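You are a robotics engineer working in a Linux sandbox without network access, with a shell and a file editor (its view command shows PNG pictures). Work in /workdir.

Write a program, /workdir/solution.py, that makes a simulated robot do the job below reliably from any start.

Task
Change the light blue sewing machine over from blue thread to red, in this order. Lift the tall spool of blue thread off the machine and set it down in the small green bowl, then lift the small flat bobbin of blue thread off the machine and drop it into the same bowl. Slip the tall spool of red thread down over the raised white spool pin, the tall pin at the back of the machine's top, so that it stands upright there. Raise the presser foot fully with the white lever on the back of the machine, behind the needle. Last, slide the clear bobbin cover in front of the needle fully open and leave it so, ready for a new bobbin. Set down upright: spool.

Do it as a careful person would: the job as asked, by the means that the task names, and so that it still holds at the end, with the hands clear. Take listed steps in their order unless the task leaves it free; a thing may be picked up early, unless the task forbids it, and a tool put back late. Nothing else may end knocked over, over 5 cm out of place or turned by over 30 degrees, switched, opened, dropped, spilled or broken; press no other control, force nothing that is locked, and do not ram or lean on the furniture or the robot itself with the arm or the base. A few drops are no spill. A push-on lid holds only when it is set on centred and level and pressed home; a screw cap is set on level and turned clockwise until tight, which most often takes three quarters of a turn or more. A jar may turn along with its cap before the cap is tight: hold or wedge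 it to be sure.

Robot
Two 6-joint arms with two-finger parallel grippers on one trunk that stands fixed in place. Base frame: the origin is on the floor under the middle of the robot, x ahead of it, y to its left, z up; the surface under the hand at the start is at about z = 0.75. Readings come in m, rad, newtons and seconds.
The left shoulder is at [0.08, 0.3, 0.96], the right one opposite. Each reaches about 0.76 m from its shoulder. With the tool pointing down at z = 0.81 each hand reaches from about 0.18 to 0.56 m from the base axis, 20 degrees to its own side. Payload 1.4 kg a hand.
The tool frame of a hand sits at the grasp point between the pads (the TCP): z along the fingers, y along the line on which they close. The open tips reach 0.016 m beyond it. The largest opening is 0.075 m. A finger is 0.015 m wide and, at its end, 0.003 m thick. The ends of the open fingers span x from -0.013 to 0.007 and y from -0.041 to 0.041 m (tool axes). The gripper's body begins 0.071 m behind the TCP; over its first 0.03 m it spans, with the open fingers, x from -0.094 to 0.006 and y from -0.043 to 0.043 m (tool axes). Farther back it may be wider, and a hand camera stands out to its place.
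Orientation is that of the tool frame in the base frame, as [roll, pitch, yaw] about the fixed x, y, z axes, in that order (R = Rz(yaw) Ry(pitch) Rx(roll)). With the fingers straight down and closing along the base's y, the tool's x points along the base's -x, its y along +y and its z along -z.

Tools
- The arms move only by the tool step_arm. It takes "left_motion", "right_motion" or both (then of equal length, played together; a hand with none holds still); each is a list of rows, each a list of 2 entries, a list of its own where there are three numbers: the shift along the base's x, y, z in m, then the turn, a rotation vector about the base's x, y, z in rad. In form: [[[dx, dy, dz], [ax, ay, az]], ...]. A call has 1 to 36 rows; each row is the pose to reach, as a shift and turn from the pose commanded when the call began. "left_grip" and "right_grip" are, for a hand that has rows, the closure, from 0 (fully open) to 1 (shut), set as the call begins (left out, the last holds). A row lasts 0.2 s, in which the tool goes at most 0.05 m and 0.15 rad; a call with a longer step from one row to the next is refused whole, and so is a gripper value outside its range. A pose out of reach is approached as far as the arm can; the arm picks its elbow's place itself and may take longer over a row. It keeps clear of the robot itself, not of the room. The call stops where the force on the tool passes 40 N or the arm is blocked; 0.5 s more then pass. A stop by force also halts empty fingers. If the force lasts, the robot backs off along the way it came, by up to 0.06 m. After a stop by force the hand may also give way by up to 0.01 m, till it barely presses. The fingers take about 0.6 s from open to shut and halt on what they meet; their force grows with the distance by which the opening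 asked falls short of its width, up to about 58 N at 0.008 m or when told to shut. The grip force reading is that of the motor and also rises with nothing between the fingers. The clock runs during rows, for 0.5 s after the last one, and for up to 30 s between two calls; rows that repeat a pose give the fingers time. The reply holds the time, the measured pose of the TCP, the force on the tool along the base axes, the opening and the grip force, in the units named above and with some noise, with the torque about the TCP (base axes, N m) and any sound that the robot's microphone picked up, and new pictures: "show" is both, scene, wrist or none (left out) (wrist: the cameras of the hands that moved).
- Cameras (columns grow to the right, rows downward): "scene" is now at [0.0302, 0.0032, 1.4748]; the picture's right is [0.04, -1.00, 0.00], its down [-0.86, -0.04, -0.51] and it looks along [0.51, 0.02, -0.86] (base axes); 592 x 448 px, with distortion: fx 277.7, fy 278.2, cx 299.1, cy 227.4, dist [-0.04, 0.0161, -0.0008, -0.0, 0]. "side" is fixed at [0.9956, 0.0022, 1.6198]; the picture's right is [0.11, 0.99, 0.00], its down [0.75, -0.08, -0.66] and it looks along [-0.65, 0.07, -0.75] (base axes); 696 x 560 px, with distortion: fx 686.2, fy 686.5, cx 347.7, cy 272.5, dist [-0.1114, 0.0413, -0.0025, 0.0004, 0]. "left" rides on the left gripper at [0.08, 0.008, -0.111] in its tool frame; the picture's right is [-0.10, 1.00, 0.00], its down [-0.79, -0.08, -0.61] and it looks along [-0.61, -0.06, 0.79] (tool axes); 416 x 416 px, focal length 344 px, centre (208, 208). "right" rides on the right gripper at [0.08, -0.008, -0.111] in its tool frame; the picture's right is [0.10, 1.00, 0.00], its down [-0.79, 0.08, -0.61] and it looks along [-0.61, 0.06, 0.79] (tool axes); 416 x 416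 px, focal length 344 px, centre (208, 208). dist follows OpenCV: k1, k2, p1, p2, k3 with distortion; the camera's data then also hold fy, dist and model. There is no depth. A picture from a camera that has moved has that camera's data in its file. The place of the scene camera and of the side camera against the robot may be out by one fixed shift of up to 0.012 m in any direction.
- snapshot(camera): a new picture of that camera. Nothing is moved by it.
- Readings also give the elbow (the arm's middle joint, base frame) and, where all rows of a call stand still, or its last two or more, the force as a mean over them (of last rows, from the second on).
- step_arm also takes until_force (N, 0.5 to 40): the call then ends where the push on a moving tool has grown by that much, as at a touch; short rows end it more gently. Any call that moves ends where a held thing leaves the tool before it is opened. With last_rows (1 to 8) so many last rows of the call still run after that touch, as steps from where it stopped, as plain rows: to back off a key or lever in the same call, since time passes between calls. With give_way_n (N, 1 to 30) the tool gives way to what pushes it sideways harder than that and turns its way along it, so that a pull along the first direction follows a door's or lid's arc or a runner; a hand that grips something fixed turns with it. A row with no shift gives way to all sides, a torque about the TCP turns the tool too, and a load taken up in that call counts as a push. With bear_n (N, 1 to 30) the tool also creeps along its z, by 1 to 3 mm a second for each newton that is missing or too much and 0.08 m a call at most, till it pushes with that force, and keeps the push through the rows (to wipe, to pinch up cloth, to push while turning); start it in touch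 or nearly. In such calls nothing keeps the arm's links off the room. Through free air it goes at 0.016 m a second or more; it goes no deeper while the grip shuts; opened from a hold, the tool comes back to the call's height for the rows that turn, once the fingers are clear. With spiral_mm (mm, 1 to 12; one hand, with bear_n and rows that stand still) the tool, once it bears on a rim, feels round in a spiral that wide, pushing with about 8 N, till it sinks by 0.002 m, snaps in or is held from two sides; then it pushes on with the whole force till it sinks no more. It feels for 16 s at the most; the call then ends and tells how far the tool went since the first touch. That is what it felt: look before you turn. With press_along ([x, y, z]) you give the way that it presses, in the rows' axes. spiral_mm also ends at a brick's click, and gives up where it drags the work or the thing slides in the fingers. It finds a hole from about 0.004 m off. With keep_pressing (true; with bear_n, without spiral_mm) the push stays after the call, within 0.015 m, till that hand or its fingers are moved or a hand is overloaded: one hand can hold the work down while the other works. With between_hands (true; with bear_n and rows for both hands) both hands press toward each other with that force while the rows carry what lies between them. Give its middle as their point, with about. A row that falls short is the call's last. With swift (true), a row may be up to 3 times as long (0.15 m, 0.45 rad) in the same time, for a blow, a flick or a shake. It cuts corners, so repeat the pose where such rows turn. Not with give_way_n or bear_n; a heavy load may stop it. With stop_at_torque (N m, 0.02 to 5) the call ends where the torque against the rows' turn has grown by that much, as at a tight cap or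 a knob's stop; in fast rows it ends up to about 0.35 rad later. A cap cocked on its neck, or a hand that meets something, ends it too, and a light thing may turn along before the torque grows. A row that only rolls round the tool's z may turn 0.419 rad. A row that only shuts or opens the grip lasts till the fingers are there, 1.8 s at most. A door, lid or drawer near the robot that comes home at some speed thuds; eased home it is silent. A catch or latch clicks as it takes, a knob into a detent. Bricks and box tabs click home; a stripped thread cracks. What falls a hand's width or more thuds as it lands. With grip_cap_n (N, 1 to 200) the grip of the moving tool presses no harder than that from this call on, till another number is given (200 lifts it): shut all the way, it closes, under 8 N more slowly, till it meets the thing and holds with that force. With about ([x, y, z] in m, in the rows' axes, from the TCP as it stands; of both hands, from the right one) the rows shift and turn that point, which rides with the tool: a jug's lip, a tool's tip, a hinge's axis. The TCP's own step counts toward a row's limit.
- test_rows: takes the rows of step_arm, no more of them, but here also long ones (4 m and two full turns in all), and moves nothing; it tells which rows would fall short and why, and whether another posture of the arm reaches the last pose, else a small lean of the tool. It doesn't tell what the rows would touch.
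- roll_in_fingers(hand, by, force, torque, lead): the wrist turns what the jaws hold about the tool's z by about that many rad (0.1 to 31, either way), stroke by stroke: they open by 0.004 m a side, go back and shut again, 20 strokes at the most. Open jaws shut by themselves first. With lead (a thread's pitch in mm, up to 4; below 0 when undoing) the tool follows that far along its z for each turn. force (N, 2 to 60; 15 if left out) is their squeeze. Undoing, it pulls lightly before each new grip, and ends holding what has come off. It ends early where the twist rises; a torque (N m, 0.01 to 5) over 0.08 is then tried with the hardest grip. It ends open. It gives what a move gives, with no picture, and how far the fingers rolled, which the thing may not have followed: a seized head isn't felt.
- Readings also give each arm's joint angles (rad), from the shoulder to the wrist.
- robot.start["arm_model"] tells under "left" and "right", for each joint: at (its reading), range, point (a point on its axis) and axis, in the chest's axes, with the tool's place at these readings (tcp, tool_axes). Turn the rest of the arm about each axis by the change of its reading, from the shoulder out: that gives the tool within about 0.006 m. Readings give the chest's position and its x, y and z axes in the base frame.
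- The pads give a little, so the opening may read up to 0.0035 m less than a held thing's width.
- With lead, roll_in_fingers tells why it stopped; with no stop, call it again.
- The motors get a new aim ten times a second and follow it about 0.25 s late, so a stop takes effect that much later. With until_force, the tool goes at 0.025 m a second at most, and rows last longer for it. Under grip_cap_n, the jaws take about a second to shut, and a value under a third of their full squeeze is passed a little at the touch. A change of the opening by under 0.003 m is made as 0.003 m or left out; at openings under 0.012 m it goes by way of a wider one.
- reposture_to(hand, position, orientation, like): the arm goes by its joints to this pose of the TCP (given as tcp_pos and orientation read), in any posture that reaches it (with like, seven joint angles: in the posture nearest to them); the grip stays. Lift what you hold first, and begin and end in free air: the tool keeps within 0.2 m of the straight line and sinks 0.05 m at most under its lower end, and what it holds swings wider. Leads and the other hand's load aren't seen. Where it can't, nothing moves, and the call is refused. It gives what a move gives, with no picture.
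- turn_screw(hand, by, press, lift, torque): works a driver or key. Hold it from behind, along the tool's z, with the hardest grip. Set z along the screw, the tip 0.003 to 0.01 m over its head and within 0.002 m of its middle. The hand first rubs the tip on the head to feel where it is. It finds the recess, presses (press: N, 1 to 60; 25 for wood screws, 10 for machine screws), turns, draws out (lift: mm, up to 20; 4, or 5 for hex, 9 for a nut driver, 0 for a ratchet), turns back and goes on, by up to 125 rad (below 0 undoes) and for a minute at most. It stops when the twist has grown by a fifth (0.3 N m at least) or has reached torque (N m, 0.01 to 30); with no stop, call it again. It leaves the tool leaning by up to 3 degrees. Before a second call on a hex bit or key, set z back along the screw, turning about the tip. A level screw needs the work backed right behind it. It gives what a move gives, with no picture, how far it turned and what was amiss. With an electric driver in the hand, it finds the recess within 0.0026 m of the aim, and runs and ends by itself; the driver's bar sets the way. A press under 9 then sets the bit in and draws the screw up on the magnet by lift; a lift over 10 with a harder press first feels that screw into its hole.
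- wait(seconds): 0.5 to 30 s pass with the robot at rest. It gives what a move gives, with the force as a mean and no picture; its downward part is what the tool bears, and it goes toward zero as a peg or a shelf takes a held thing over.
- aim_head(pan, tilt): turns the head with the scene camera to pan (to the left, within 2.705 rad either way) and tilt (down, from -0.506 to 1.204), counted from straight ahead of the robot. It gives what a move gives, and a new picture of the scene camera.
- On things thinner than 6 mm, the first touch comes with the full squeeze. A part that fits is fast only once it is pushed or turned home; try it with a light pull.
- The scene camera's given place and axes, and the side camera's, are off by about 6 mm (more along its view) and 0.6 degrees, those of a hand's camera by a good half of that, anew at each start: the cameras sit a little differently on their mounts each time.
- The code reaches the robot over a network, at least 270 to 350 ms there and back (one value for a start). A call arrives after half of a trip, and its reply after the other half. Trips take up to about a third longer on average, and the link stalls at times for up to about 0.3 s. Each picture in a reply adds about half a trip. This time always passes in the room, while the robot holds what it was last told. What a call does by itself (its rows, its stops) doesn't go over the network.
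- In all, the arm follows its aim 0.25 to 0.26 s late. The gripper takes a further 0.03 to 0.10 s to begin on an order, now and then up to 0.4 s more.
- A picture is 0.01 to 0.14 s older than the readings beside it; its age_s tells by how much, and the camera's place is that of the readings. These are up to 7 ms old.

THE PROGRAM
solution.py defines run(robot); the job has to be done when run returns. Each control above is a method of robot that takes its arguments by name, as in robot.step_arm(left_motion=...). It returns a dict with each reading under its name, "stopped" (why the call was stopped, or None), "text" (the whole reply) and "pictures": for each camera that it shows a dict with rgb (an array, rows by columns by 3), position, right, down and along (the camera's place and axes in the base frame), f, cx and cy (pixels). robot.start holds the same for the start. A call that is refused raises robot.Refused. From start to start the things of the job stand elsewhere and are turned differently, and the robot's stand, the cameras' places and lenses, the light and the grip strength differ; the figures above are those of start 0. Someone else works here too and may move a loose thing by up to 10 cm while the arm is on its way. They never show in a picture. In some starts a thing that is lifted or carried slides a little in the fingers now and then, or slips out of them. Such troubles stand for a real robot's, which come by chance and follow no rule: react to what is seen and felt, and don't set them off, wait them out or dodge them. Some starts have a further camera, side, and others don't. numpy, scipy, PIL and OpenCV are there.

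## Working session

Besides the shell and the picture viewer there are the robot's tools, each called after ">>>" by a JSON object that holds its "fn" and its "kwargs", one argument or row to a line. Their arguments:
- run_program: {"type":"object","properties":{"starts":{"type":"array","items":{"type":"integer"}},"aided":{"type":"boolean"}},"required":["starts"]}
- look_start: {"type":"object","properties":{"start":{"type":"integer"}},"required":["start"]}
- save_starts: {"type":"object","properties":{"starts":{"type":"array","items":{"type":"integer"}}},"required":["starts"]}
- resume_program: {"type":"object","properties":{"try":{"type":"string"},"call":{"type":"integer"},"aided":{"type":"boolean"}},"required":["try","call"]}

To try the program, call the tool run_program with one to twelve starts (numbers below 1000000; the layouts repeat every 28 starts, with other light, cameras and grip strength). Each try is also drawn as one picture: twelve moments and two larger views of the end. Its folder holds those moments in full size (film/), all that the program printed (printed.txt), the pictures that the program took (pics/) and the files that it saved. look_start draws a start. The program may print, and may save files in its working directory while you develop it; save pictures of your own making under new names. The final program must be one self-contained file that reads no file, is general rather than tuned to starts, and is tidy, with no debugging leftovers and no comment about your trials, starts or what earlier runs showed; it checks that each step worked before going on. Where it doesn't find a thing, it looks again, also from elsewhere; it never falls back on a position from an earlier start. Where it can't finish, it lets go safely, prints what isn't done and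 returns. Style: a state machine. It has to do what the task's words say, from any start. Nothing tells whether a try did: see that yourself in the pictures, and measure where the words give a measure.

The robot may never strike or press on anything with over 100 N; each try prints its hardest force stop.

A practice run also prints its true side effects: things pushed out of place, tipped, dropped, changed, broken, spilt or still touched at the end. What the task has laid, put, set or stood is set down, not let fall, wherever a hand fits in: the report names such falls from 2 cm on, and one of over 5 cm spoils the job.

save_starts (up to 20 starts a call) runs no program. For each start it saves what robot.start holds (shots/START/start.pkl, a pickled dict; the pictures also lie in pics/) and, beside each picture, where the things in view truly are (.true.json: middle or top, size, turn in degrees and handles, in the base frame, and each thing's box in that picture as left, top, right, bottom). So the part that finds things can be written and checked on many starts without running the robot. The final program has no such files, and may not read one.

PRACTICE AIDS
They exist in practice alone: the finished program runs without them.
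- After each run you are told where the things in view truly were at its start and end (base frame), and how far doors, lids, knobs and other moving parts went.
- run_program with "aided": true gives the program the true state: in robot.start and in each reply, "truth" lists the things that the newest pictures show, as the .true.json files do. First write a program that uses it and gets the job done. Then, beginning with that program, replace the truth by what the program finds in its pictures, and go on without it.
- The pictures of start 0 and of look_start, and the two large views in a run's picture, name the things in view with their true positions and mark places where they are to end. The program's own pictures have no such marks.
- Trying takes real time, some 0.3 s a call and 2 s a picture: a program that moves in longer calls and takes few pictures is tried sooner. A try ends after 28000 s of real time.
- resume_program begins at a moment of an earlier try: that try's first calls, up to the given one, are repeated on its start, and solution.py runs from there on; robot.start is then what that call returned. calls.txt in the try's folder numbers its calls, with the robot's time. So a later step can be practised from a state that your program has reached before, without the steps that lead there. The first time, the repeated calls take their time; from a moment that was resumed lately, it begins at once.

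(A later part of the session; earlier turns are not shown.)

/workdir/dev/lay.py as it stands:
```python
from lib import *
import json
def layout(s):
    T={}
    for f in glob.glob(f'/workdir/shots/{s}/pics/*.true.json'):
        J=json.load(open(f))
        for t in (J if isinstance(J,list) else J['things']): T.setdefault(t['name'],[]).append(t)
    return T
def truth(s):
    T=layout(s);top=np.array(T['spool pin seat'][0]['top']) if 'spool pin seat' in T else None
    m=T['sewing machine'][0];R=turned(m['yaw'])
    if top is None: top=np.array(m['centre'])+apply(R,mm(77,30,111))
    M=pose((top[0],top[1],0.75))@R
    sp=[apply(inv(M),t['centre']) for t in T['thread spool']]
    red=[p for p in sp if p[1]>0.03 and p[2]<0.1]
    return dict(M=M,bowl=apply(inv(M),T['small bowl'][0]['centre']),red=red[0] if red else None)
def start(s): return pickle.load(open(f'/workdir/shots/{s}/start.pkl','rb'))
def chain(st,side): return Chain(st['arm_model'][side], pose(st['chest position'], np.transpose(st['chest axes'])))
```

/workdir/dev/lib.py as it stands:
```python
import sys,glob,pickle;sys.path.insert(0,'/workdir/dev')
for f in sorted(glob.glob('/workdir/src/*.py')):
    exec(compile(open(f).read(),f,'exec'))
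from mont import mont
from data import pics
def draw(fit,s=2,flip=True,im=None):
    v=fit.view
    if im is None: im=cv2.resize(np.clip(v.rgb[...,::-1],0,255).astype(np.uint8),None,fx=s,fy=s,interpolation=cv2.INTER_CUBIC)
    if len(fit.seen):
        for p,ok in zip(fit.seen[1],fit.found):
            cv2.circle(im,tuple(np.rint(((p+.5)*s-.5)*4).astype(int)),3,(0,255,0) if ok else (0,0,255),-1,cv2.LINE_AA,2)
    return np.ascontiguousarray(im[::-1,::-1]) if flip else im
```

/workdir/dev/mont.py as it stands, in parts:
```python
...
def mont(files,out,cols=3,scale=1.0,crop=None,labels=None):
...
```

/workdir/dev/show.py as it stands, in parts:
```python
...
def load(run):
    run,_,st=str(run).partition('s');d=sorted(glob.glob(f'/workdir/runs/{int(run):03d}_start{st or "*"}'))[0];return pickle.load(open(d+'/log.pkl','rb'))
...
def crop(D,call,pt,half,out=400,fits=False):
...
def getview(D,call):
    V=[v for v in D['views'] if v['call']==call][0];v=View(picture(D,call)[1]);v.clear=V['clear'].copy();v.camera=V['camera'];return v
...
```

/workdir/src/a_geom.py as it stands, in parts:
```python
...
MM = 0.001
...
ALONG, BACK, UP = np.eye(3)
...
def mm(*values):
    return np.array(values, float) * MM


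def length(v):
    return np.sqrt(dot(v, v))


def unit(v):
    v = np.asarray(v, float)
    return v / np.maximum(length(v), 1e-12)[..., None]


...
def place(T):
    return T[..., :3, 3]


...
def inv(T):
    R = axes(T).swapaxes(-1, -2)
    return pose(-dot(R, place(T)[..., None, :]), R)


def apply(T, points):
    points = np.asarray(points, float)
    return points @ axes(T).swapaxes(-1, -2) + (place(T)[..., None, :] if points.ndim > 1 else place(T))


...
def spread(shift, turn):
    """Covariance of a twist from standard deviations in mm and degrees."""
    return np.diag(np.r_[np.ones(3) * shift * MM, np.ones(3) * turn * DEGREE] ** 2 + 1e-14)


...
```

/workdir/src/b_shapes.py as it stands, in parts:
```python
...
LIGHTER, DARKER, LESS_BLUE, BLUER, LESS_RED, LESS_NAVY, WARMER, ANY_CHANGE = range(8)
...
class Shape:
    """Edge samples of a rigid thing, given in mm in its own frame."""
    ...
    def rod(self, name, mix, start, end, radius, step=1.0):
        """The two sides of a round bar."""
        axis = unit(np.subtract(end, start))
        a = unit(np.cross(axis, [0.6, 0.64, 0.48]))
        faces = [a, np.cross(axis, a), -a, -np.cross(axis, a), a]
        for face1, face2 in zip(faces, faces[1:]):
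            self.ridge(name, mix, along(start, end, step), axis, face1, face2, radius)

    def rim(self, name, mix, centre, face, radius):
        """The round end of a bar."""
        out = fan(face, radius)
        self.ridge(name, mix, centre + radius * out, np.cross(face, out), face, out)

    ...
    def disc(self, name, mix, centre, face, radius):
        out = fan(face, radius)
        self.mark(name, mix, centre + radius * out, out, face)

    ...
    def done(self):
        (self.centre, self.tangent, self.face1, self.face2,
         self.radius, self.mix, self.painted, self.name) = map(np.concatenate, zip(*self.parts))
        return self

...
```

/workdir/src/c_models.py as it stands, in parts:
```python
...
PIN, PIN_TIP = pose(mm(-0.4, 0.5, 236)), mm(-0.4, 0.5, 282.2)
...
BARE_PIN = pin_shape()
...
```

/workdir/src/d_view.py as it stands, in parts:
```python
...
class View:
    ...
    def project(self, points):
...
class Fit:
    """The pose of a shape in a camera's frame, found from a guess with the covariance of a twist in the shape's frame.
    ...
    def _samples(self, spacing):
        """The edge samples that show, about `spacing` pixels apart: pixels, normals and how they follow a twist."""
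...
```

```bash
cd /workdir && cat src/d_view.py src/h_find.py; cat dev/hook.py
```

```text
# ---------------------------------------------------------------- pictures and edge fitting

class View:
    """A picture with its lens. `camera` is its pose as the robot reports it."""

    def __init__(self, picture):
        self.rgb = np.asarray(picture['rgb'], np.float32)
        self.height, self.width = self.rgb.shape[:2]
        self.focal = np.array([picture['f'], picture.get('fy', picture['f'])])
        self.centre = np.array([picture['cx'], picture['cy']]) - 0.5
        self.dist = np.array(picture.get('dist', np.zeros(5)), float)
        self.camera = pose(picture['position'], nearest_rotation(np.c_[picture['right'], picture['down'], picture['along']]))
        self.clear = np.zeros((self.height, self.width), np.uint8)
        self.clear[3:-3, 3:-3] = 1
        self._slopes = {}

    def project(self, points):
        xy = points[..., :2] / np.maximum(points[..., 2:], 0.005)
        if self.dist.any():
            k1, k2, p1, p2, k3 = self.dist
            x, y = xy[..., :1], xy[..., 1:]
            r2 = np.minimum(x * x + y * y, 4.0)
            xy = xy * (1 + r2 * (k1 + r2 * (k2 + r2 * k3))) + np.concatenate(
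                [2 * p1 * x * y + p2 * (r2 + 2 * x * x), p1 * (r2 + 2 * y * y) + 2 * p2 * x * y], -1)
        return xy * self.focal + self.centre

    def rays(self, pixels):
        xy = (np.asarray(pixels, float).reshape(-1, 1, 2) - self.centre) / self.focal
        xy = cv2.undistortPoints(xy, np.eye(3), self.dist)[:, 0]
        return np.c_[xy, np.ones(len(xy))]

    def hide(self, points, margin):
        """Leave the convex hull of these points out of all fits."""
        points = apply(inv(self.camera), points)
        if points[:, 2].max() < 0.02:
            return
        hull = cv2.convexHull(np.clip(np.rint(self.project(points)), -5000, 5000).astype(np.int32))
        cv2.fillConvexPoly(self.clear, hull, 0)
        cv2.polylines(self.clear, [hull], True, 0, 2 * margin + 1)

    def is_clear(self, pixels):
        return self.at(self.clear, pixels) > 0

    def colours(self, pixels):
        spots = np.asarray(pixels, np.float32).reshape(len(pixels), -1, 2)
        found = cv2.remap(self.rgb, spots, None, cv2.INTER_LINEAR, borderMode=cv2.BORDER_REPLICATE)
        return found.reshape(np.shape(pixels)[:-1] + (3,))

    def tint(self, name):
        """How well each pixel has this colour, from 0 to 1."""
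        smooth = cv2.GaussianBlur(self.rgb, (0, 0), 0.7)
        logs = np.log(smooth + 10)
        greys = logs[np.ptp(logs, axis=2) < 0.2]
        r, g, b = np.moveaxis(logs - np.median(greys - greys.mean(1, keepdims=True), 0), 2, 0)
        ramp = lambda value, start, end: np.clip((value - start) / (end - start), 0, 1)
        return {'light blue': ramp(b - r, .1, .22) * ramp(b - r, .6, .45) * ramp(smooth[..., 2], 70, 100),
                'green': ramp(g - (r + b) / 2, .04, .08) * ramp(b - r, -.25, -.12) * ramp(g - b, -.04, .02),
                'red': ramp(r - g, .35, .6) * ramp(g - b, .28, .16),
                'blue': ramp(b - r, .3, .5) * ramp(b - g, .18, .3)}[name]

    def at(self, image, pixels):
        u = np.clip(np.rint(pixels[..., 0]).astype(int), 0, self.width - 1)
        v = np.clip(np.rint(pixels[..., 1]).astype(int), 0, self.height - 1)
        return image[v, u]

    def slopes(self, blur):
        """Per colour mix and pixel the direction of the edge there, of length 0 (none) to 1 (strong)."""
        if blur not in self._slopes:
            smooth = cv2.GaussianBlur(self.rgb, (0, 0), blur)
            brightness = smooth.max(2)[None, :, :, None] + 60
            slope = np.stack([np.moveaxis(np.gradient(smooth, axis=a) @ COLOUR_MIX.T, 2, 0) for a in (1, 0)], -1)
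            slope *= 2.5 * blur / brightness
            self._slopes[blur] = slope / (np.linalg.norm(slope, axis=-1, keepdims=True) + 0.09)
        return self._slopes[blur]


class Fit:
    """The pose of a shape in a camera's frame, found from a guess with the covariance of a twist in the shape's frame.

    `hidden` tells for points in the camera's frame whether something covers them.
    """

    def __init__(self, view, shape, guess, covariance, hidden=None):
        self.view, self.shape, self.guess, self.pose = view, shape, guess, guess
        self.covariance, self.hidden = covariance, hidden
        self.information = np.zeros((6, 6))
        self.found = ()
        self._search()
        for reach in (4.0, 3.0, 2.0, 2.0):
            self._refine(reach)

    @property
    def count(self):
        return int(np.sum(self.found))

    @property
    def share(self):
        return self.count / max(len(self.found), 1)

    @property
    def merit(self):
        return self.count * self.share

    def _samples(self, spacing):
        """The edge samples that show, about `spacing` pixels apart: pixels, normals and how they follow a twist."""
        index, points, out, mix = self.shape.edges(place(inv(self.pose)))
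        at = lambda p: self.view.project(apply(self.pose, p))
        pixels = at(points)
        cell = np.c_[np.floor(pixels / spacing), mix]
        keep = np.unique(cell, axis=0, return_index=True)[1]
        keep = keep[apply(self.pose, points[keep])[:, 2] > 0.02]
        keep = keep[~self.hidden(apply(self.pose, points[keep]))] if self.hidden else keep
        index, points, out, mix, pixels = index[keep], points[keep], out[keep], mix[keep], pixels[keep]
        by_shift = np.stack([(at(points + 1e-5 * e) - pixels) / 1e-5 for e in np.eye(3)], -1)
        normals = unit(np.einsum('nij,nj->ni', by_shift, self.shape.tangent[index])[:, ::-1] * [1, -1])
        normals *= np.sign(np.einsum('ni,nij,nj->n', normals, by_shift, out))[:, None]
        by_twist = np.concatenate([by_shift, np.cross(points[:, None], by_shift)], -1)
        return index, points, pixels, normals, mix, by_twist

    def _search(self):
        """Annealed random search for the pose whose edges agree best with the picture."""
        _, points, pixels, normals, mix, by_twist = self._samples(5.0)
        near = np.all((pixels > -60) & (pixels < [self.view.width + 60, self.view.height + 60]), 1)
        if near.sum() < 8:
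            return
        random = np.random.default_rng(0)
        pick = random.permutation(np.flatnonzero(near))[:260]
        points, normals, mix, by_twist = points[pick], normals[pick], mix[pick], by_twist[pick]
        root = np.linalg.cholesky(self.covariance)
        motion = np.einsum('ni,nij->nj', normals, by_twist) @ root
        squares, modes = np.linalg.eigh(motion.T @ motion / len(pick))
        sway = np.sqrt(np.maximum(squares, 1e-9))
        blurs = [b for b in (6.0, 3.0) if b < sway.max() / 1.5] + [1.5, 1.5]
        trials = random.normal(size=(int(np.clip(np.prod(1 + 2.5 * sway / blurs[0]) * 12, 500, 12000)), 6)) * 1.3
        trials[0] = 0
        for blur in blurs[:1] + blurs:
            at = self.view.project(apply(self.guess @ twist_pose(trials @ (root @ modes).T), points))
            u = np.clip(np.rint(at[..., 0]).astype(int), 0, self.view.width - 1)
            v = np.clip(np.rint(at[..., 1]).astype(int), 0, self.view.height - 1)
            slope = self.view.slopes(blur)[mix, v, u]
            rise, aslant = dot(slope, normals), dot(slope, normals[:, ::-1] * [1, -1])
            agree = np.where(mix == ANY_CHANGE, np.abs(rise), rise) - 0.7 * np.abs(aslant)
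            score = np.where(self.view.clear[v, u], np.maximum(agree, 0), 0.15).sum(1) - 0.4 * dot(trials, trials)
            best = trials[np.argsort(-score)[:16]]
            jitter = np.minimum(0.5 * blur / sway, 0.7) * random.normal(size=(50, 16, 6)) * random.random((50, 16, 1))
            trials = np.r_[best, (best + jitter).reshape(-1, 6)]
        self.pose = self.guess @ twist_pose(root @ modes @ best[0])

    def _refine(self, reach):
        """Measure each edge across its line, within `reach` pixels, and fit the pose to the measurements."""
        index, _, pixels, normals, mix, by_twist = self._samples(3.0)
        keep = self.view.is_clear(pixels + 2 * normals) & self.view.is_clear(pixels - 2 * normals)
        index, pixels, normals, mix, by_twist = index[keep], pixels[keep], normals[keep], mix[keep], by_twist[keep]
        self.found = np.zeros(len(index), bool)
        if len(index) < 6:
            return
        across = np.arange(-reach - 2.5, reach + 2.51, 0.5)
        spots = (pixels[:, None, None] + across[None, :, None, None] * normals[:, None, None]
                + np.array([-1.0, 0, 1])[None, None, :, None] * (normals[:, ::-1] * [1, -1])[:, None, None])
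        colours = self.view.colours(spots).mean(2)
        kernel = np.array([-.15, -.3, -.35, -.2, 0, .2, .35, .3, .15])
        change = np.lib.stride_tricks.sliding_window_view(colours / (colours.max((1, 2), keepdims=True) + 60), 9, 1) @ kernel
        rise = np.where((mix == ANY_CHANGE)[:, None], 0.7 * length(change), dot(change, COLOUR_MIX[mix][:, None]))
        left, middle, right = rise[:, :-2], rise[:, 1:-1], rise[:, 2:]
        places = across[5:-5]
        peaks = np.where((middle >= left) & (middle > right), middle, 0)
        k = (peaks * np.exp(-0.5 * (places / reach) ** 2)).argmax(1)
        n = np.arange(len(k))
        bend = np.minimum(left[n, k] - 2 * middle[n, k] + right[n, k], -1e-9)
        offset = places[k] + 0.25 * np.clip((left[n, k] - right[n, k]) / bend, -1, 1)
        strength = np.clip((peaks[n, k] - 0.025) / 0.06, 0, 1)
        J = np.einsum('ni,nij->nj', normals, by_twist)
        prior = np.linalg.inv(self.covariance)
        so_far, step = pose_twist(inv(self.guess) @ self.pose), np.zeros(6)
        for _ in range(5):
            error = offset - J @ step
            weight = strength / (1 + (error / (0.3 * reach)) ** 2) ** 2 / 0.8 ** 2
            self.information = J.T @ (J * weight[:, None])
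            step = np.linalg.solve(self.information + prior, J.T @ (weight * offset) - prior @ so_far)
        self.pose = self.pose @ twist_pose(step)
        self.found = (strength > 0.15) & (np.abs(offset - J @ step) < 1.2)


# ---------------------------------------------------------------- finding things

TABLE_HEIGHT = 0.75


def find_machine(view):
    """The machine's pose in the base frame from a picture of the scene camera, or None."""
    inside = grid(range(-205, 60, 26), (-72, -30, 12), (55, 140, 175, 230)).T * MM
    inside = inside[MACHINE.solid(inside) == MACHINE.IN_BODY]
    tint = view.tint('light blue') * view.clear
    x, y, yaw = grid(np.arange(0.3, 0.95, 0.02), np.arange(-0.6, 0.7, 0.02), range(0, 360, 15))
    guesses = pose(np.c_[x, y, np.full(len(x), TABLE_HEIGHT)]) @ turned(yaw)
    scores = np.concatenate([view.at(tint, view.project(apply(inv(view.camera) @ some, inside))).mean(1)
                             for some in np.array_split(guesses, 20)])
    fits = []
    for _ in range(4):
        best = scores.argmax()
        fits.append(Fit(view, MACHINE, inv(view.camera) @ guesses[best], spread([15, 12, 7], [0.6, 0.6, 5])))
        scores[np.abs((yaw - yaw[best] + 180) % 360 - 180) < 20] = 0
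    fit = max(fits, key=lambda fit: fit.merit)
    return view.camera @ fit.pose if fit.count > 30 and fit.share > 0.55 else None


def spot(view, thing, floor=0.0):
    """Places where the thing would explain a patch of its colour, as (how well, pose); the best comes first.

    It may rest on the machine's top or, beside the machine, at the height `floor`.
    """
    tinted = cv2.morphologyEx(np.uint8(view.tint(thing.colour) > 0.5), cv2.MORPH_CLOSE, np.ones((3, 3))) & view.clear
    eye, found = place(view.camera), []
    for contour in cv2.findContours(tinted, cv2.RETR_EXTERNAL, cv2.CHAIN_APPROX_SIMPLE)[0]:
        patch = cv2.convexHull(np.float32(contour + grid((-.5, .5), (-.5, .5)).T).reshape(-1, 2))
        area = cv2.contourArea(patch)
        if area < 16:
            continue
        options = []
        for height, rest in itertools.product((floor, TOP), thing.rests):
            middle, aim = apply(rest, thing.middle), centroid(patch)
            for _ in range(2):
                ray = axes(view.camera) @ view.rays(aim)[0]
                reach = (height + middle[2] - eye[2]) / ray[2]
                foot = shifted(rest, eye + reach * ray - middle)
                points = apply(inv(view.camera) @ foot, thing.patch(apply(inv(foot), eye)))
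                if not 0.06 < reach < 1.5 or len(points) < 6:
                    break
                drawn = cv2.convexHull(np.float32(view.project(points)))
                if not 0.3 < cv2.contourArea(drawn) / area < 4:
                    break
                aim = aim + centroid(patch) - centroid(drawn)
            else:
                middle = apply(foot, thing.middle)
                on_machine = MACHINE.solid(np.r_[middle[:2], 30 * MM if height == floor else TOP - 6 * MM]) != MACHINE.AIR
                if on_machine == (height == TOP) and not MACHINE.hides(middle[None], eye)[0]:
                    shared = cv2.intersectConvexConvex(patch, drawn)[0]
                    options.append((shared / (area + cv2.contourArea(drawn) - shared) - 0.05 * is_lying(rest), foot))
        if options:
            found.append(max(options, key=lambda option: option[0]))
    return sorted(found, key=lambda option: -option[0])


def blue_in_bowl(view, bowl, spool):
    """The area of blue thread that shows inside the bowl beside the spool."""
    outline = lambda points: cv2.convexHull(np.int32(np.rint(view.project(apply(inv(view.camera), points)))))
    inside = np.zeros_like(view.clear)
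    cv2.fillConvexPoly(inside, outline(apply(bowl, 52 * MM * fan(UP, 5) + BOWL.height * UP)), 1)
    cv2.fillConvexPoly(inside, outline(apply(spool, np.r_[tuple(14.5 * MM * fan(UP, 5) + z * UP for z in mm(0, 44))])), 0)
    pixel = length(place(bowl) - place(view.camera)) / view.focal[0]
    return np.sum(inside * view.clear * (view.tint('blue') > 0.3)) * pixel ** 2


def contrast(view, part, T):
    """How well a moving part at the pose T stands out from its surroundings, in the same way on all of its sides."""
    T = inv(view.camera) @ T
    _, points, out, _ = part.shape.edges(place(inv(T)))
    pixels = view.project(apply(T, points))
    normals = unit(view.project(apply(T, points + 0.1 * MM * out)) - pixels)
    if view.is_clear(pixels + 2 * normals).mean() < 0.8:
        return 0.0
    across = np.array([-2.2, -1.2, 1.5, 2.5])[:, None] * normals[:, None, None]
    colours = np.log(view.colours(pixels[:, None, None] + grid((-.7, 0, .7), (-.7, 0, .7)).T[:, None] + across) + 20)
    rise = np.clip((colours[:, :, 2:].mean(2) - colours[:, :, :2].mean(2)) @ COLOUR_MIX[part.mixes].T, -0.1, 0.1)
    sides = np.rint((heading_of(normals) - np.median(heading_of(normals) % 90)) / 90) % 4
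    by_side = np.array([rise[sides == side].mean(0) for side in np.unique(sides)])
    return (by_side.mean(0) + by_side.min(0)).max()


def opening(view, part):
    """How far a moving part is open, as a share of its travel, or None if the picture does not tell."""
    shares = np.linspace(0, 1.1, 34)
    scores = np.array([contrast(view, part, part.shut @ twist_pose(share * part.travel)) for share in shares])
    share = shares[scores > scores.max() - 0.005].mean()
    rival = scores[np.abs(shares - share) > 0.15].max()
    return share if scores.max() > max(0.11, 1.5 * rival) else None


def centroid(polygon):
    moments = cv2.moments(polygon)
    return np.array([moments['m10'], moments['m01']]) / moments['m00']


def is_lying(foot):
    return abs(foot[2, 2]) < 0.8


def behind_machine(view):
    return lambda points: MACHINE.hides(apply(view.camera, points) - 1.5 * MM * UP, place(view.camera))


def recognise(view, thing, foot, doubt):
    """The pose of a thing that rests within about `doubt` mm of `foot`, or None if the picture does not show it there."""
    lean = [6, 6, 0.1] if is_lying(foot) else [1, 1, 0.1]
    shift = axes(foot).T @ spread([doubt, doubt, 1.5], 0)[:3, :3] @ axes(foot)
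    covariance = spread(0, lean)
    covariance[:3, :3] = shift
    fit = Fit(view, thing.shape, inv(view.camera) @ foot, carried(covariance, pose(thing.middle)), behind_machine(view))
    if fit.count < 12 or fit.share < 0.55:
        return None
    seen = view.camera @ fit.pose
    sight = apply(seen, thing.middle) - place(view.camera)
    by_size = (0.2 * MM / thing.radius) ** -2        # blur makes the distance of a small thing doubtful
    by_guess = sight / mm(doubt, doubt, 1.5) ** 2
    seen = shifted(seen, sight * (by_guess @ (place(foot) - place(seen))) / (by_guess @ sight + by_size))
    return seen if is_lying(foot) else pose(place(seen))




# ================= development only =================
import pickle, time, traceback
np.set_printoptions(linewidth=200, suppress=True, precision=1)
SC = np.r_[[1e3] * 3, [57.3] * 3]
LOG = []; FITS = []; VIEWS = []; JOB = []; T0 = time.time()
def N(): return '#%d' % (len(LOG) - 1)
def hp(T): return '%s h%.0f p%.0f' % (place(T) * 1e3, heading_of(T[:3, 2] - .5 * T[:3, 0]), -np.degrees(np.arcsin(T[2, 2])))
class Logged:
    def __init__(s, r): s._r = r; s.start = r.start; s.Refused = r.Refused; LOG.append(dict(name='start', kw={}, o=r.start))
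    def __getattr__(s, n):
        def call(**kw):
            o = getattr(s._r, n)(**kw); LOG.append(dict(name=n, kw=kw, o=o))
            if o.get('stopped'): print(' ', N(), 'stopped:', o['stopped'])
            for l in o.get('text', '').split('\n'):
                if l.startswith('heard'): print(' ', N(), l)
            return o
        return call
_fit_init = Fit.__init__
_refine = Fit._refine
def _ref(s, reach):
    index, _, pixels, normals, mix, by_twist = s._samples(3.0)
    keep = s.view.is_clear(pixels + 2 * normals) & s.view.is_clear(pixels - 2 * normals)
    s.pixels = pixels[keep]; _refine(s, reach)
Fit._refine = _ref
def _fit(s, *a, **k):
    _fit_init(s, *a, **k)
    FITS.append(dict(call=len(LOG) - 1, names=sorted(set(map(str, s.shape.name))), guess=s.guess, pose=s.pose, info=s.information, count=s.count, share=s.share,
                     pixels=s.pixels, found=s.found, camera=s.view.camera, cov=s.covariance, size=s.view.width))
Fit.__init__ = _fit
def last(): return '%d %.2f' % (FITS[-1]['count'], FITS[-1]['share'])
def wrap(owner, name, after=None, before=None):
    old = owner[name] if isinstance(owner, dict) else getattr(owner, name)
    def new(*a, **k):
        b = before(*a, **k) if before else None
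        r = old(*a, **k)
        if after: after(r, b, *a, **k)
        return r
    owner.__setitem__(name, new) if isinstance(owner, dict) else setattr(owner, name, new)
def _corr(g, before, s, view):
    print(' ', N(), s.side[0], 'look', last(), 'ok' if g else 'BAD', 'moved', difference(s.tool, before) * SC, 'at', hp(s.tool))
    VIEWS.append(dict(call=len(LOG) - 1, side=s.side, camera=view.camera, tool=s.tool, q=s.q, good=g, fit=len(FITS) - 1, clear=view.clear.copy(), gap=s.gap, mount=s.camera,
                      held=s.held, errors=s.calibration.errors))
wrap(Arm, 'correct', _corr, lambda s, v: s.tool)
wrap(Arm, 'calibrate', lambda r, b, s: print('  offsets', s.side, np.degrees(s.calibration.errors[:6])))
wrap(Arm, 'glide', lambda r, b, s, T, *a, **k: print(' ', N(), 'glide miss', difference(s.tool, T) * SC, 'q3 %.2f' % s.q[2]))
wrap(Arm, 'set_gap', lambda r, b, s, *a, **k: print(' ', N(), 'gap %.1f' % (s.gap * 1e3)))
wrap(globals(), 'recognise', lambda r, b, v, thing, foot, d: print('    recognise', thing.name, last(), None if r is None else place(r) * 1e3, 'guess', place(foot) * 1e3, 'lying' * int(is_lying(foot))))
wrap(Job, 'feel_hold', lambda r, b, s, v: print('    hold', r, last(), pose_twist(inv(b) @ s.arm.held) * SC), lambda s, v: s.arm.held)
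def _off(r, b, s):
    print('    => offset', r * 1e3, 'miss', (r + r[2] * s.arm.dip_way(place(s.arm.held))[0])[:2] * 1e3, 'kin', (place(s.arm.tool @ s.arm.held) - PIN_TIP) * 1e3, 'lean %.1f' % s.lean(),
          'fits', ['%d %.2f' % (f['count'], f['share']) for f in FITS[-3:]], [np.round((place(f['camera'] @ f['pose']) - place(PIN)) * 1e3, 1).tolist() for f in FITS[-2:]], truths('spool pin'))
wrap(Job, 'offset_from_pin', _off)
wrap(globals(), 'blue_in_bowl', lambda r, *a: print('    blue in bowl %.0f' % (r * 1e6)))
wrap(globals(), 'opening', lambda r, *a: print('    opening', r, truths()))
def truths(*names):
    o = LOG[-1]['o']
    if not JOB or JOB[0].base is None: return []
    return [(t['name'], t.get('now')) for t in o.get('truth', []) if 'centre' in t and t['name'] in (names or ('presser foot lever', 'bobbin cover'))]
for _s in State:
    if _s is not State.END: wrap(Job, _s.name.lower(), None, lambda s, n=_s.name: (JOB.append(s), print('==', n, N(), 't=%.0f' % (time.time() - T0)) if n != 'NEXT_STEP' else None))
STRICT = 7
def _strict(s):
    global STRICT
    STRICT -= 1
    if STRICT < 0: raise SystemError('dev stop')
wrap(Job, 'recover', None, _strict)
_run = run
def run(robot):
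    import sys; out, sys.stdout = sys.stdout, open('out.txt', 'w')
    try: _run(Logged(robot))
    except SystemError: print('DEV STOP')
    except Exception: traceback.print_exc(file=sys.stdout)
    finally: pickle.dump(dict(log=LOG, fits=FITS, views=VIEWS, base=JOB[0].base if JOB else None), open('log.pkl', 'wb')); sys.stdout.close(); sys.stdout = out; print(''.join(l for l in open('out.txt') if l[0] not in ' =' and l[:4] != 'Done')[-700:])
```

```bash
cd /workdir && cat dev/ed.py dev/show.py && cat dev/fake.py && ls runs | tail -30
```

```text
def sub(p,a,b):
    p='/workdir/'+p if '/' in p else [f for f in __import__('glob').glob('/workdir/src/'+p+'_*.py')][0]
    s=open(p).read(); assert s.count(a)>=1,(p,a); open(p,'w').write(s.replace(a,b))
def cut(p,a,b,new):
    p='/workdir/'+p if '/' in p else [f for f in __import__('glob').glob('/workdir/src/'+p+'_*.py')][0]
    s=open(p).read(); i=s.index(a); j=s.index(b,i+1) if b else len(s); open(p,'w').write(s[:i]+new+s[j:])
from lib import *
import os
def load(run):
    run,_,st=str(run).partition('s');d=sorted(glob.glob(f'/workdir/runs/{int(run):03d}_start{st or "*"}'))[0];return pickle.load(open(d+'/log.pkl','rb'))
def picture(D,call):
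    o=D['log'][call]['o'];return list(o['pictures'].items())[0]
def overlay(D,call,s=1.5,fits=True):
    c,p=picture(D,call);im=cv2.resize(p['rgb'][...,::-1],None,fx=s,fy=s,interpolation=cv2.INTER_CUBIC)
    for f in D['fits'] if fits else ():
        if f['call']==call and f['size']==p['rgb'].shape[1]:
            for px,ok in zip(f['pixels'],f['found']): cv2.circle(im,tuple(np.rint(((px+.5)*s-.5)*4).astype(int)),3,(0,255,0) if ok else (0,0,255),-1,cv2.LINE_AA,2)
    return np.ascontiguousarray(im[::-1,::-1]) if c in('left','right') else im
if __name__=='__main__':
    D=load(sys.argv[1]);calls=[i for i,e in enumerate(D['log']) if i and e['o'].get('pictures')]
    a=sys.argv[2] if len(sys.argv)>2 else ':'
    if ':' in a:
        lo,hi=a.split(':');calls=[c for c in calls if int(lo or 0)<=c<=int(hi or 1e9)]
    else: calls=list(map(int,a.split(',')))
    s=float(sys.argv[3]) if len(sys.argv)>3 else 1
    print(calls)
    mont([overlay(D,c,s*(416/picture(D,c)[1]['rgb'].shape[1]),len(sys.argv)<5) for c in calls],'/tmp/m.png',max(1,min(len(calls),int(1700/416/s))),1,labels=calls)
def crop(D,call,pt,half,out=400,fits=False):
    V=[v for v in D['views'] if v['call']==call][0];c,p=picture(D,call);v=View(p)
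    u=v.project(apply(inv(V['camera']),pt));d=length(apply(inv(V['camera']),pt));h=half*MM/d*344
    A=np.array([[-2*h/out,0,u[0]+h],[0,-2*h/out,u[1]+h]])
    im=cv2.warpAffine(p['rgb'][...,::-1].copy(),A,(out,out),flags=cv2.INTER_CUBIC|cv2.WARP_INVERSE_MAP)
    for f in D['fits'] if fits else ():
        if f['call']==call:
            for px,ok in zip(f['pixels'],f['found']): cv2.circle(im,tuple(np.rint((u+h-px)*out/2/h*4).astype(int)),4,(0,255,0) if ok else (0,0,255),-1,cv2.LINE_AA,2)
    return im
def getview(D,call):
    V=[v for v in D['views'] if v['call']==call][0];v=View(picture(D,call)[1]);v.clear=V['clear'].copy();v.camera=V['camera'];return v
def ortho(D,call,origin,ex,ey,w,h,s=6,grid_=10):
    "picture rectified onto a plane (mm); origin is the lower left corner"
    v=getview(D,call);a,b=np.meshgrid(np.arange(w*s)/s,h-np.arange(h*s)/s)
    P=(np.array(origin)+a[...,None]*np.array(ex)+b[...,None]*np.array(ey))*MM
    u=v.project(apply(inv(v.camera),P.reshape(-1,3))).reshape(h*s,w*s,2).astype(np.float32)
    im=cv2.remap(v.rgb[...,::-1].astype(np.uint8),u,None,cv2.INTER_CUBIC)
    for k in range(0,w,grid_):
        for l in range(0,h,grid_): cv2.circle(im,(k*s,(h-l)*s),1,(0,0,255),-1)
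        cv2.putText(im,str(int(np.dot(origin,ex)+k)),(k*s,h*s-3),0,.35,(0,255,255))
    for l in range(0,h,grid_): cv2.putText(im,str(int(np.dot(origin,ey)+l)),(0,(h-l)*s),0,.35,(0,255,255))
    return im
from lay import *
import time
np.set_printoptions(linewidth=200, suppress=True, precision=1)
class FakeRobot:
    Refused=KeyError
    def __init__(s,st): s.start=st
def fake_job(s,j4=(0,0)):
    st=start(s);T=truth(s);job=Job(FakeRobot(st));job.base=inv(T['M']);job.room=Room(job.base)
    for a,b,o in ((*job.arms,j4[0]),(*job.arms[::-1],j4[1])):
        a.move_in(job.room,job.base,b);a.calibration.errors[3]=np.radians(o);a.q=a.parked
    job.note(BLUE_SPOOL,PIN);job.note(BOBBIN,WINDER);job.note(BOWL,pose(T['bowl']*[1,1,0]));job.note(RED_SPOOL,pose(T['red']*[1,1,0]))
    job.to_do.pop(0)
    return job
def hp(tool): return 'h%.0f p%.0f'%(heading_of(-tool[:3,0]*.5+tool[:3,2]),-np.degrees(np.arcsin(tool[2,2])))
def plan(job):
    t=time.time();reel=job.reel;foot=job.places[reel]
    takes=[ways(arm,reel,alike(reel,foot),reel.grips) for arm in job.arms]
    take=np.array([w.cost for w in takes])+reel.insecurity
    cost=job.costs(job.destinations(),take);direct=cost.min();tag='direct'
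    if cost.min()>7:
        stand,onward=job.detours();via=take+stand+onward[:,None,None]
        if via.min()<direct: tag='via%d'%via.min((1,2)).argmin()
        cost=np.minimum(cost,via.min(0))
    side,grip=np.unravel_index(cost.argmin(),cost.shape)
    return '%s %s %.1f(%.1f) %s g%d %.0fs'%('LR'[side],tag,cost.min(),direct,hp(takes[side].tool[grip]),grip%(5 if reel is BOBBIN else 6),time.time()-t)
if __name__=='__main__':
  for s in map(int,sys.argv[1].split(',')):
    for j4 in map(float,sys.argv[2].split(',')):
        job=fake_job(s,(j4,j4));out=[plan(job)]
        job.note(BLUE_SPOOL,shifted(job.places[BOWL],BOWL_FLOOR*UP));job.to_do.pop(0);out.append(plan(job))
        del job.room.solids[BOBBIN.name];job.to_do.pop(0);out.append(plan(job))
        print(s,j4,' | '.join(out),flush=True)
023_start21
023_start26
023_start38
023_start4
023_start7
024_start12
024_start14
024_start17
024_start19
024_start20
024_start3
024_start7
024_start9
025_start19
025_start21
025_start3
025_start9
026_start26
027_start28
027_start30
027_start33
027_start34
027_start36
027_start39
027_start41
027_start43
027_start47
027_start48
027_start51
027_start55
```

```bash
cd /workdir/dev && cat > /tmp/t.py <<'E'
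from show import *
np.set_printoptions(linewidth=200, suppress=True, precision=2)
def newpin():
    shape = Shape()
    shape.rod('shaft', ANY_CHANGE, 4 * UP, 34 * UP, 2.15)
    shape.rod('cap', ANY_CHANGE, 37 * UP, 43.3 * UP, 2.65)
    shape.rim('cap', ANY_CHANGE, 44.3 * UP, UP, 2.0)
    return shape.done()
NP=newpin()
for run in ['27s30','27s33','27s34','27s36','27s39','27s41','27s43','27s47','27s51']:
    D=load(run)
    calls=[f['call'] for f in D['fits'] if 'shaft' in f['names']]
    F=[f for f in D['fits'] if 'shaft' in f['names']]
    rows={}
    for f in F:
        V=[v for v in D['views'] if abs(v['call']-f['call'])<=1 and np.allclose(v['camera'],f['camera'])]
        if not V: continue
        v=getview(D,V[0]['call'])
        out=[]
        for sh,s in ((BARE_PIN,1.0),(NP,1.0),(NP,0.5)):
            g=Fit(v,sh,inv(v.camera)@PIN,spread(s,[.3,.3,.01]))
            tip=apply(v.camera@g.pose,mm(0,0,44.3))-apply(PIN,mm(0,0,44.3))
            sight=unit((place(PIN)-place(v.camera))*[1,1,0]);side=np.cross(UP,sight)
            out+= [g.count,g.share,tip@side*1e3,tip[2]*1e3]
        rows.setdefault(V[0]['side'],[]).append(out)
    for k,r in rows.items():
        r=np.array(r);print(run,k[0],len(r),'med',np.median(r[:-1],0),'| sd',r[:-1,[2,6,10]].std(0),'| last',r[-1,[1,2,5,6,9,10]])
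E
python < /tmp/t.py
```

```text
27s30 l 11 med [22.    0.73 -0.61 -0.   23.5   0.83 -0.69  0.29 19.    0.76 -0.49  0.26] | sd [0.76 0.62 0.44] | last [0.69 0.36 0.92 0.22 0.85 0.21]
27s30 r 11 med [38.    0.93  0.04 -0.74 33.    0.85  0.32  0.24 37.5   0.95  0.18  0.07] | sd [0.1  1.03 0.14] | last [ 0.65 -0.1   0.62  0.13  0.61  0.13]
27s33 r 2 med [18.    0.69 -0.44 -0.17 23.    0.82 -0.24  1.68 23.    0.92 -0.23  0.01] | sd [0. 0. 0.] | last [ 0.93 -0.24  0.92 -0.22  0.91 -0.21]
27s33 l 2 med [15.    0.39  0.67 -0.03 24.    0.62  0.63 -0.14 22.    0.56  0.48 -0.03] | sd [0. 0. 0.] | last [0.38 0.62 0.64 0.44 0.51 0.12]
27s34 r 6 med [17.    0.53  0.26  0.6  17.    0.53 -0.22  0.03 17.    0.56 -0.21  0.02] | sd [0.36 0.5  0.5 ] | last [0.61 0.09 0.66 0.29 0.58 0.31]
27s34 l 6 med [29.    0.72 -0.36  0.   25.    0.62 -0.44 -0.23 26.    0.67 -0.39 -0.12] | sd [0.71 0.76 0.63] | last [ 0.55 -0.46  0.44  0.59  0.73 -0.54]
27s36 l 12 med [15.    0.72 -0.92 -0.   12.    0.61 -1.16 -0.23 12.    0.48 -0.35 -0.14] | sd [0.66 0.75 0.49] | last [ 0.84 -0.71  0.93 -0.92  0.64  0.16]
27s36 r 12 med [39.    0.95  0.01  0.35 37.    0.95  0.13  0.34 37.    0.95  0.12  0.04] | sd [0.03 0.03 0.03] | last [ 0.85 -0.09  0.85  0.12  0.82  0.11]
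27s39 l 13 med [11.5   0.62 -1.39 -0.77 10.5   0.58 -1.16  0.84 10.    0.53 -0.56  0.04] | sd [0.58 1.05 0.82] | last [ 0.62 -2.24  0.92 -1.85  0.62 -0.83]
27s39 r 13 med [38.    0.91  0.16  0.38 35.    0.85  0.29 -0.13 35.    0.87  0.27 -0.06] | sd [0.08 0.87 0.07] | last [0.81 0.02 0.82 0.21 0.78 0.21]
27s41 l 3 med [26.5   0.83  0.43 -0.   23.5   0.78  0.15 -0.18 23.5   0.77  0.15 -0.17] | sd [0.77 0.77 0.77] | last [0.77 0.45 0.87 0.22 0.86 0.22]
27s41 r 3 med [34.    0.83 -0.06 -0.59 32.5   0.81  0.05  0.23 33.5   0.82  0.06 -0.07] | sd [0.04 0.04 0.04] | last [ 0.68 -0.28  0.74 -0.12  0.74 -0.11]
27s43 r 14 med [25.    0.68 -0.18 -0.65 31.    0.83  0.05  1.12 28.    0.71  0.03  0.24] | sd [0.26 0.27 0.27] | last [ 0.95 -0.13  0.93 -0.1   0.95 -0.1 ]
27s43 l 14 med [23.    0.57 -0.47 -0.   35.    0.85 -0.76 -0.57 33.    0.85 -0.75  0.01] | sd [0.61 0.84 0.69] | last [ 0.6  -0.71  0.85 -0.95  0.88 -0.87]
27s47 l 3 med [26.5   0.74 -1.57 -0.   33.5   0.99 -1.71 -0.23 19.    0.55 -0.83 -0.13] | sd [0.01 0.   0.  ] | last [ 0.83 -1.47  0.94 -1.64  0.51 -0.65]
27s47 r 3 med [28.    0.68  0.04 -0.01 31.    0.78  0.22 -0.13 30.5   0.76  0.22  0.03] | sd [0.02 0.01 0.01] | last [0.85 0.14 0.83 0.25 0.85 0.23]
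27s51 l 7 med [15.5   0.61 -0.93 -0.77 25.    0.96 -1.15  0.87 20.5   0.89 -1.02  0.27] | sd [0.91 1.03 0.67] | last [0.65 0.84 0.91 0.67 0.84 0.65]
27s51 r 7 med [36.5   0.91  0.13 -0.   40.    0.98  0.38 -0.33 38.    0.96  0.37 -0.09] | sd [0.04 0.05 0.04] | last [ 0.93 -0.02  0.85  0.27  0.9   0.25]
```

```bash
cd /workdir/dev && cat > /tmp/t.py <<'E'
from show import *
ims=[];lab=[]
for run,side in [('27s34','left'),('27s43','left'),('27s33','left'),('27s34','right'),('27s36','left'),('27s39','left'),('27s30','left'),('27s51','left')]:
    D=load(run)
    F=[f for f in D['fits'] if 'shaft' in f['names']]
    V=[v for v in D['views'] if v['side']==side and any(np.allclose(v['camera'],f['camera']) for f in F)]
    v=V[-2]
    ims.append(crop(D,v['call'],place(PIN)+35*MM*UP,45,400));lab.append(run+side[0]+str(v['call']))
mont(ims,'/tmp/m.png',4,1,labels=lab)
E
python < /tmp/t.py
```

```text
(no output)
```

View /tmp/m.png

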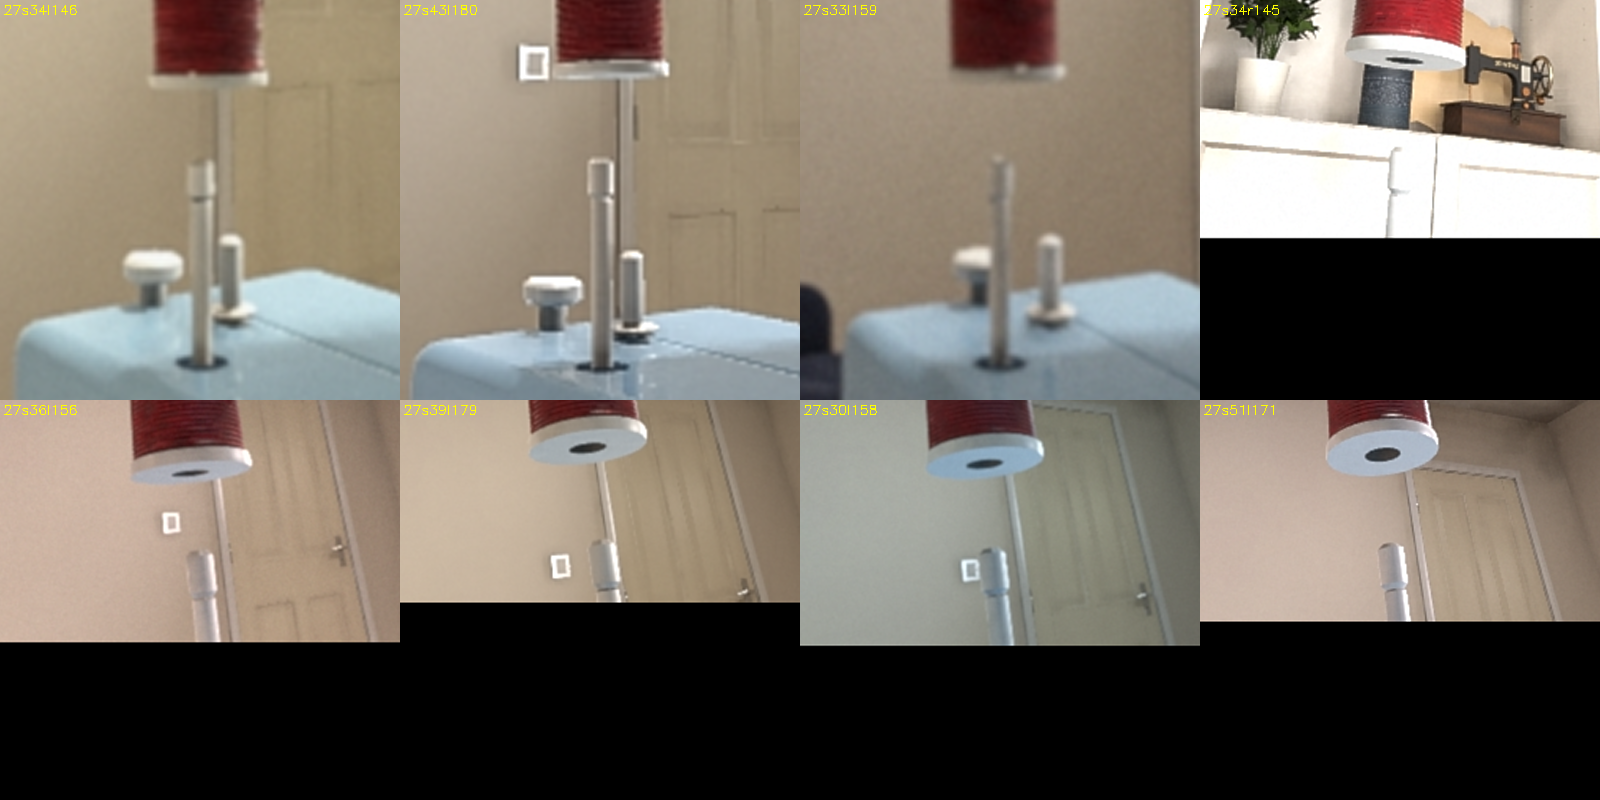

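```bash
cd /workdir/dev && cat > /tmp/t.py <<'E'
from show import *
np.set_printoptions(linewidth=200, suppress=True, precision=2)
def newpin(seat=5.9,cap=2.75,shaft=2.25):
    shape = Shape()
    shape.rod('shaft', ANY_CHANGE, 4 * UP, 34 * UP, shaft)
    shape.rod('cap', ANY_CHANGE, 37 * UP, 43.3 * UP, cap)
    shape.rim('cap', ANY_CHANGE, 44.3 * UP, UP, 2.0)
    if seat: shape.disc('seat', LIGHTER, 0.3*UP, UP, seat)
    shape.GRAZING=0.05
    return shape.done()
NP=newpin()
def draw(v,g,half=22,out=264,z=36):
    pt=place(PIN)+z*MM*UP
    u=v.project(apply(inv(v.camera),pt));d=length(apply(inv(v.camera),pt));h=half*MM/d*344
    A=np.array([[-2*h/out,0,u[0]+h],[0,-2*h/out,u[1]+h]])
    im=cv2.warpAffine(v.rgb[...,::-1].astype(np.uint8),A,(out,out),flags=cv2.INTER_CUBIC|cv2.WARP_INVERSE_MAP)
    index, _, pixels, normals, mix, by_twist = g._samples(3.0)
    for px in pixels: cv2.circle(im,tuple(np.rint((u+h-px)*out/2/h*4).astype(int)),4,(0,255,0),-1,cv2.LINE_AA,2)
    return im
ims=[];lab=[]
for run,side,half,z in [('27s34','left',28,22),('27s43','left',28,22),('27s33','left',28,22),('27s34','right',14,36),('27s36','left',14,36),('27s39','left',14,36),('27s30','left',14,36),('27s51','left',14,36)]:
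    D=load(run)
    F=[f for f in D['fits'] if 'shaft' in f['names']]
    V=[v for v in D['views'] if v['side']==side and any(np.allclose(v['camera'],f['camera']) for f in F)]
    for V1 in (V[0],V[len(V)//2],V[-2]):
        v=getview(D,V1['call']);g=Fit(v,NP,inv(v.camera)@PIN,spread(1.0 if half<20 else .5,[.3,.3,.01]))
        tip=apply(v.camera@g.pose,mm(0,0,44.3))-apply(PIN,mm(0,0,44.3));sight=unit((place(PIN)-place(v.camera))*[1,1,0])
        ims.append(draw(v,g,half,264,z));lab.append('%s%s %d %.2f %.1f'%(run[3:],side[0],g.count,g.share,tip@np.cross(UP,sight)*1e3))
mont(ims,'/tmp/m.png',6,1,labels=lab)
E
python < /tmp/t.py
```

```text
(no output)
```

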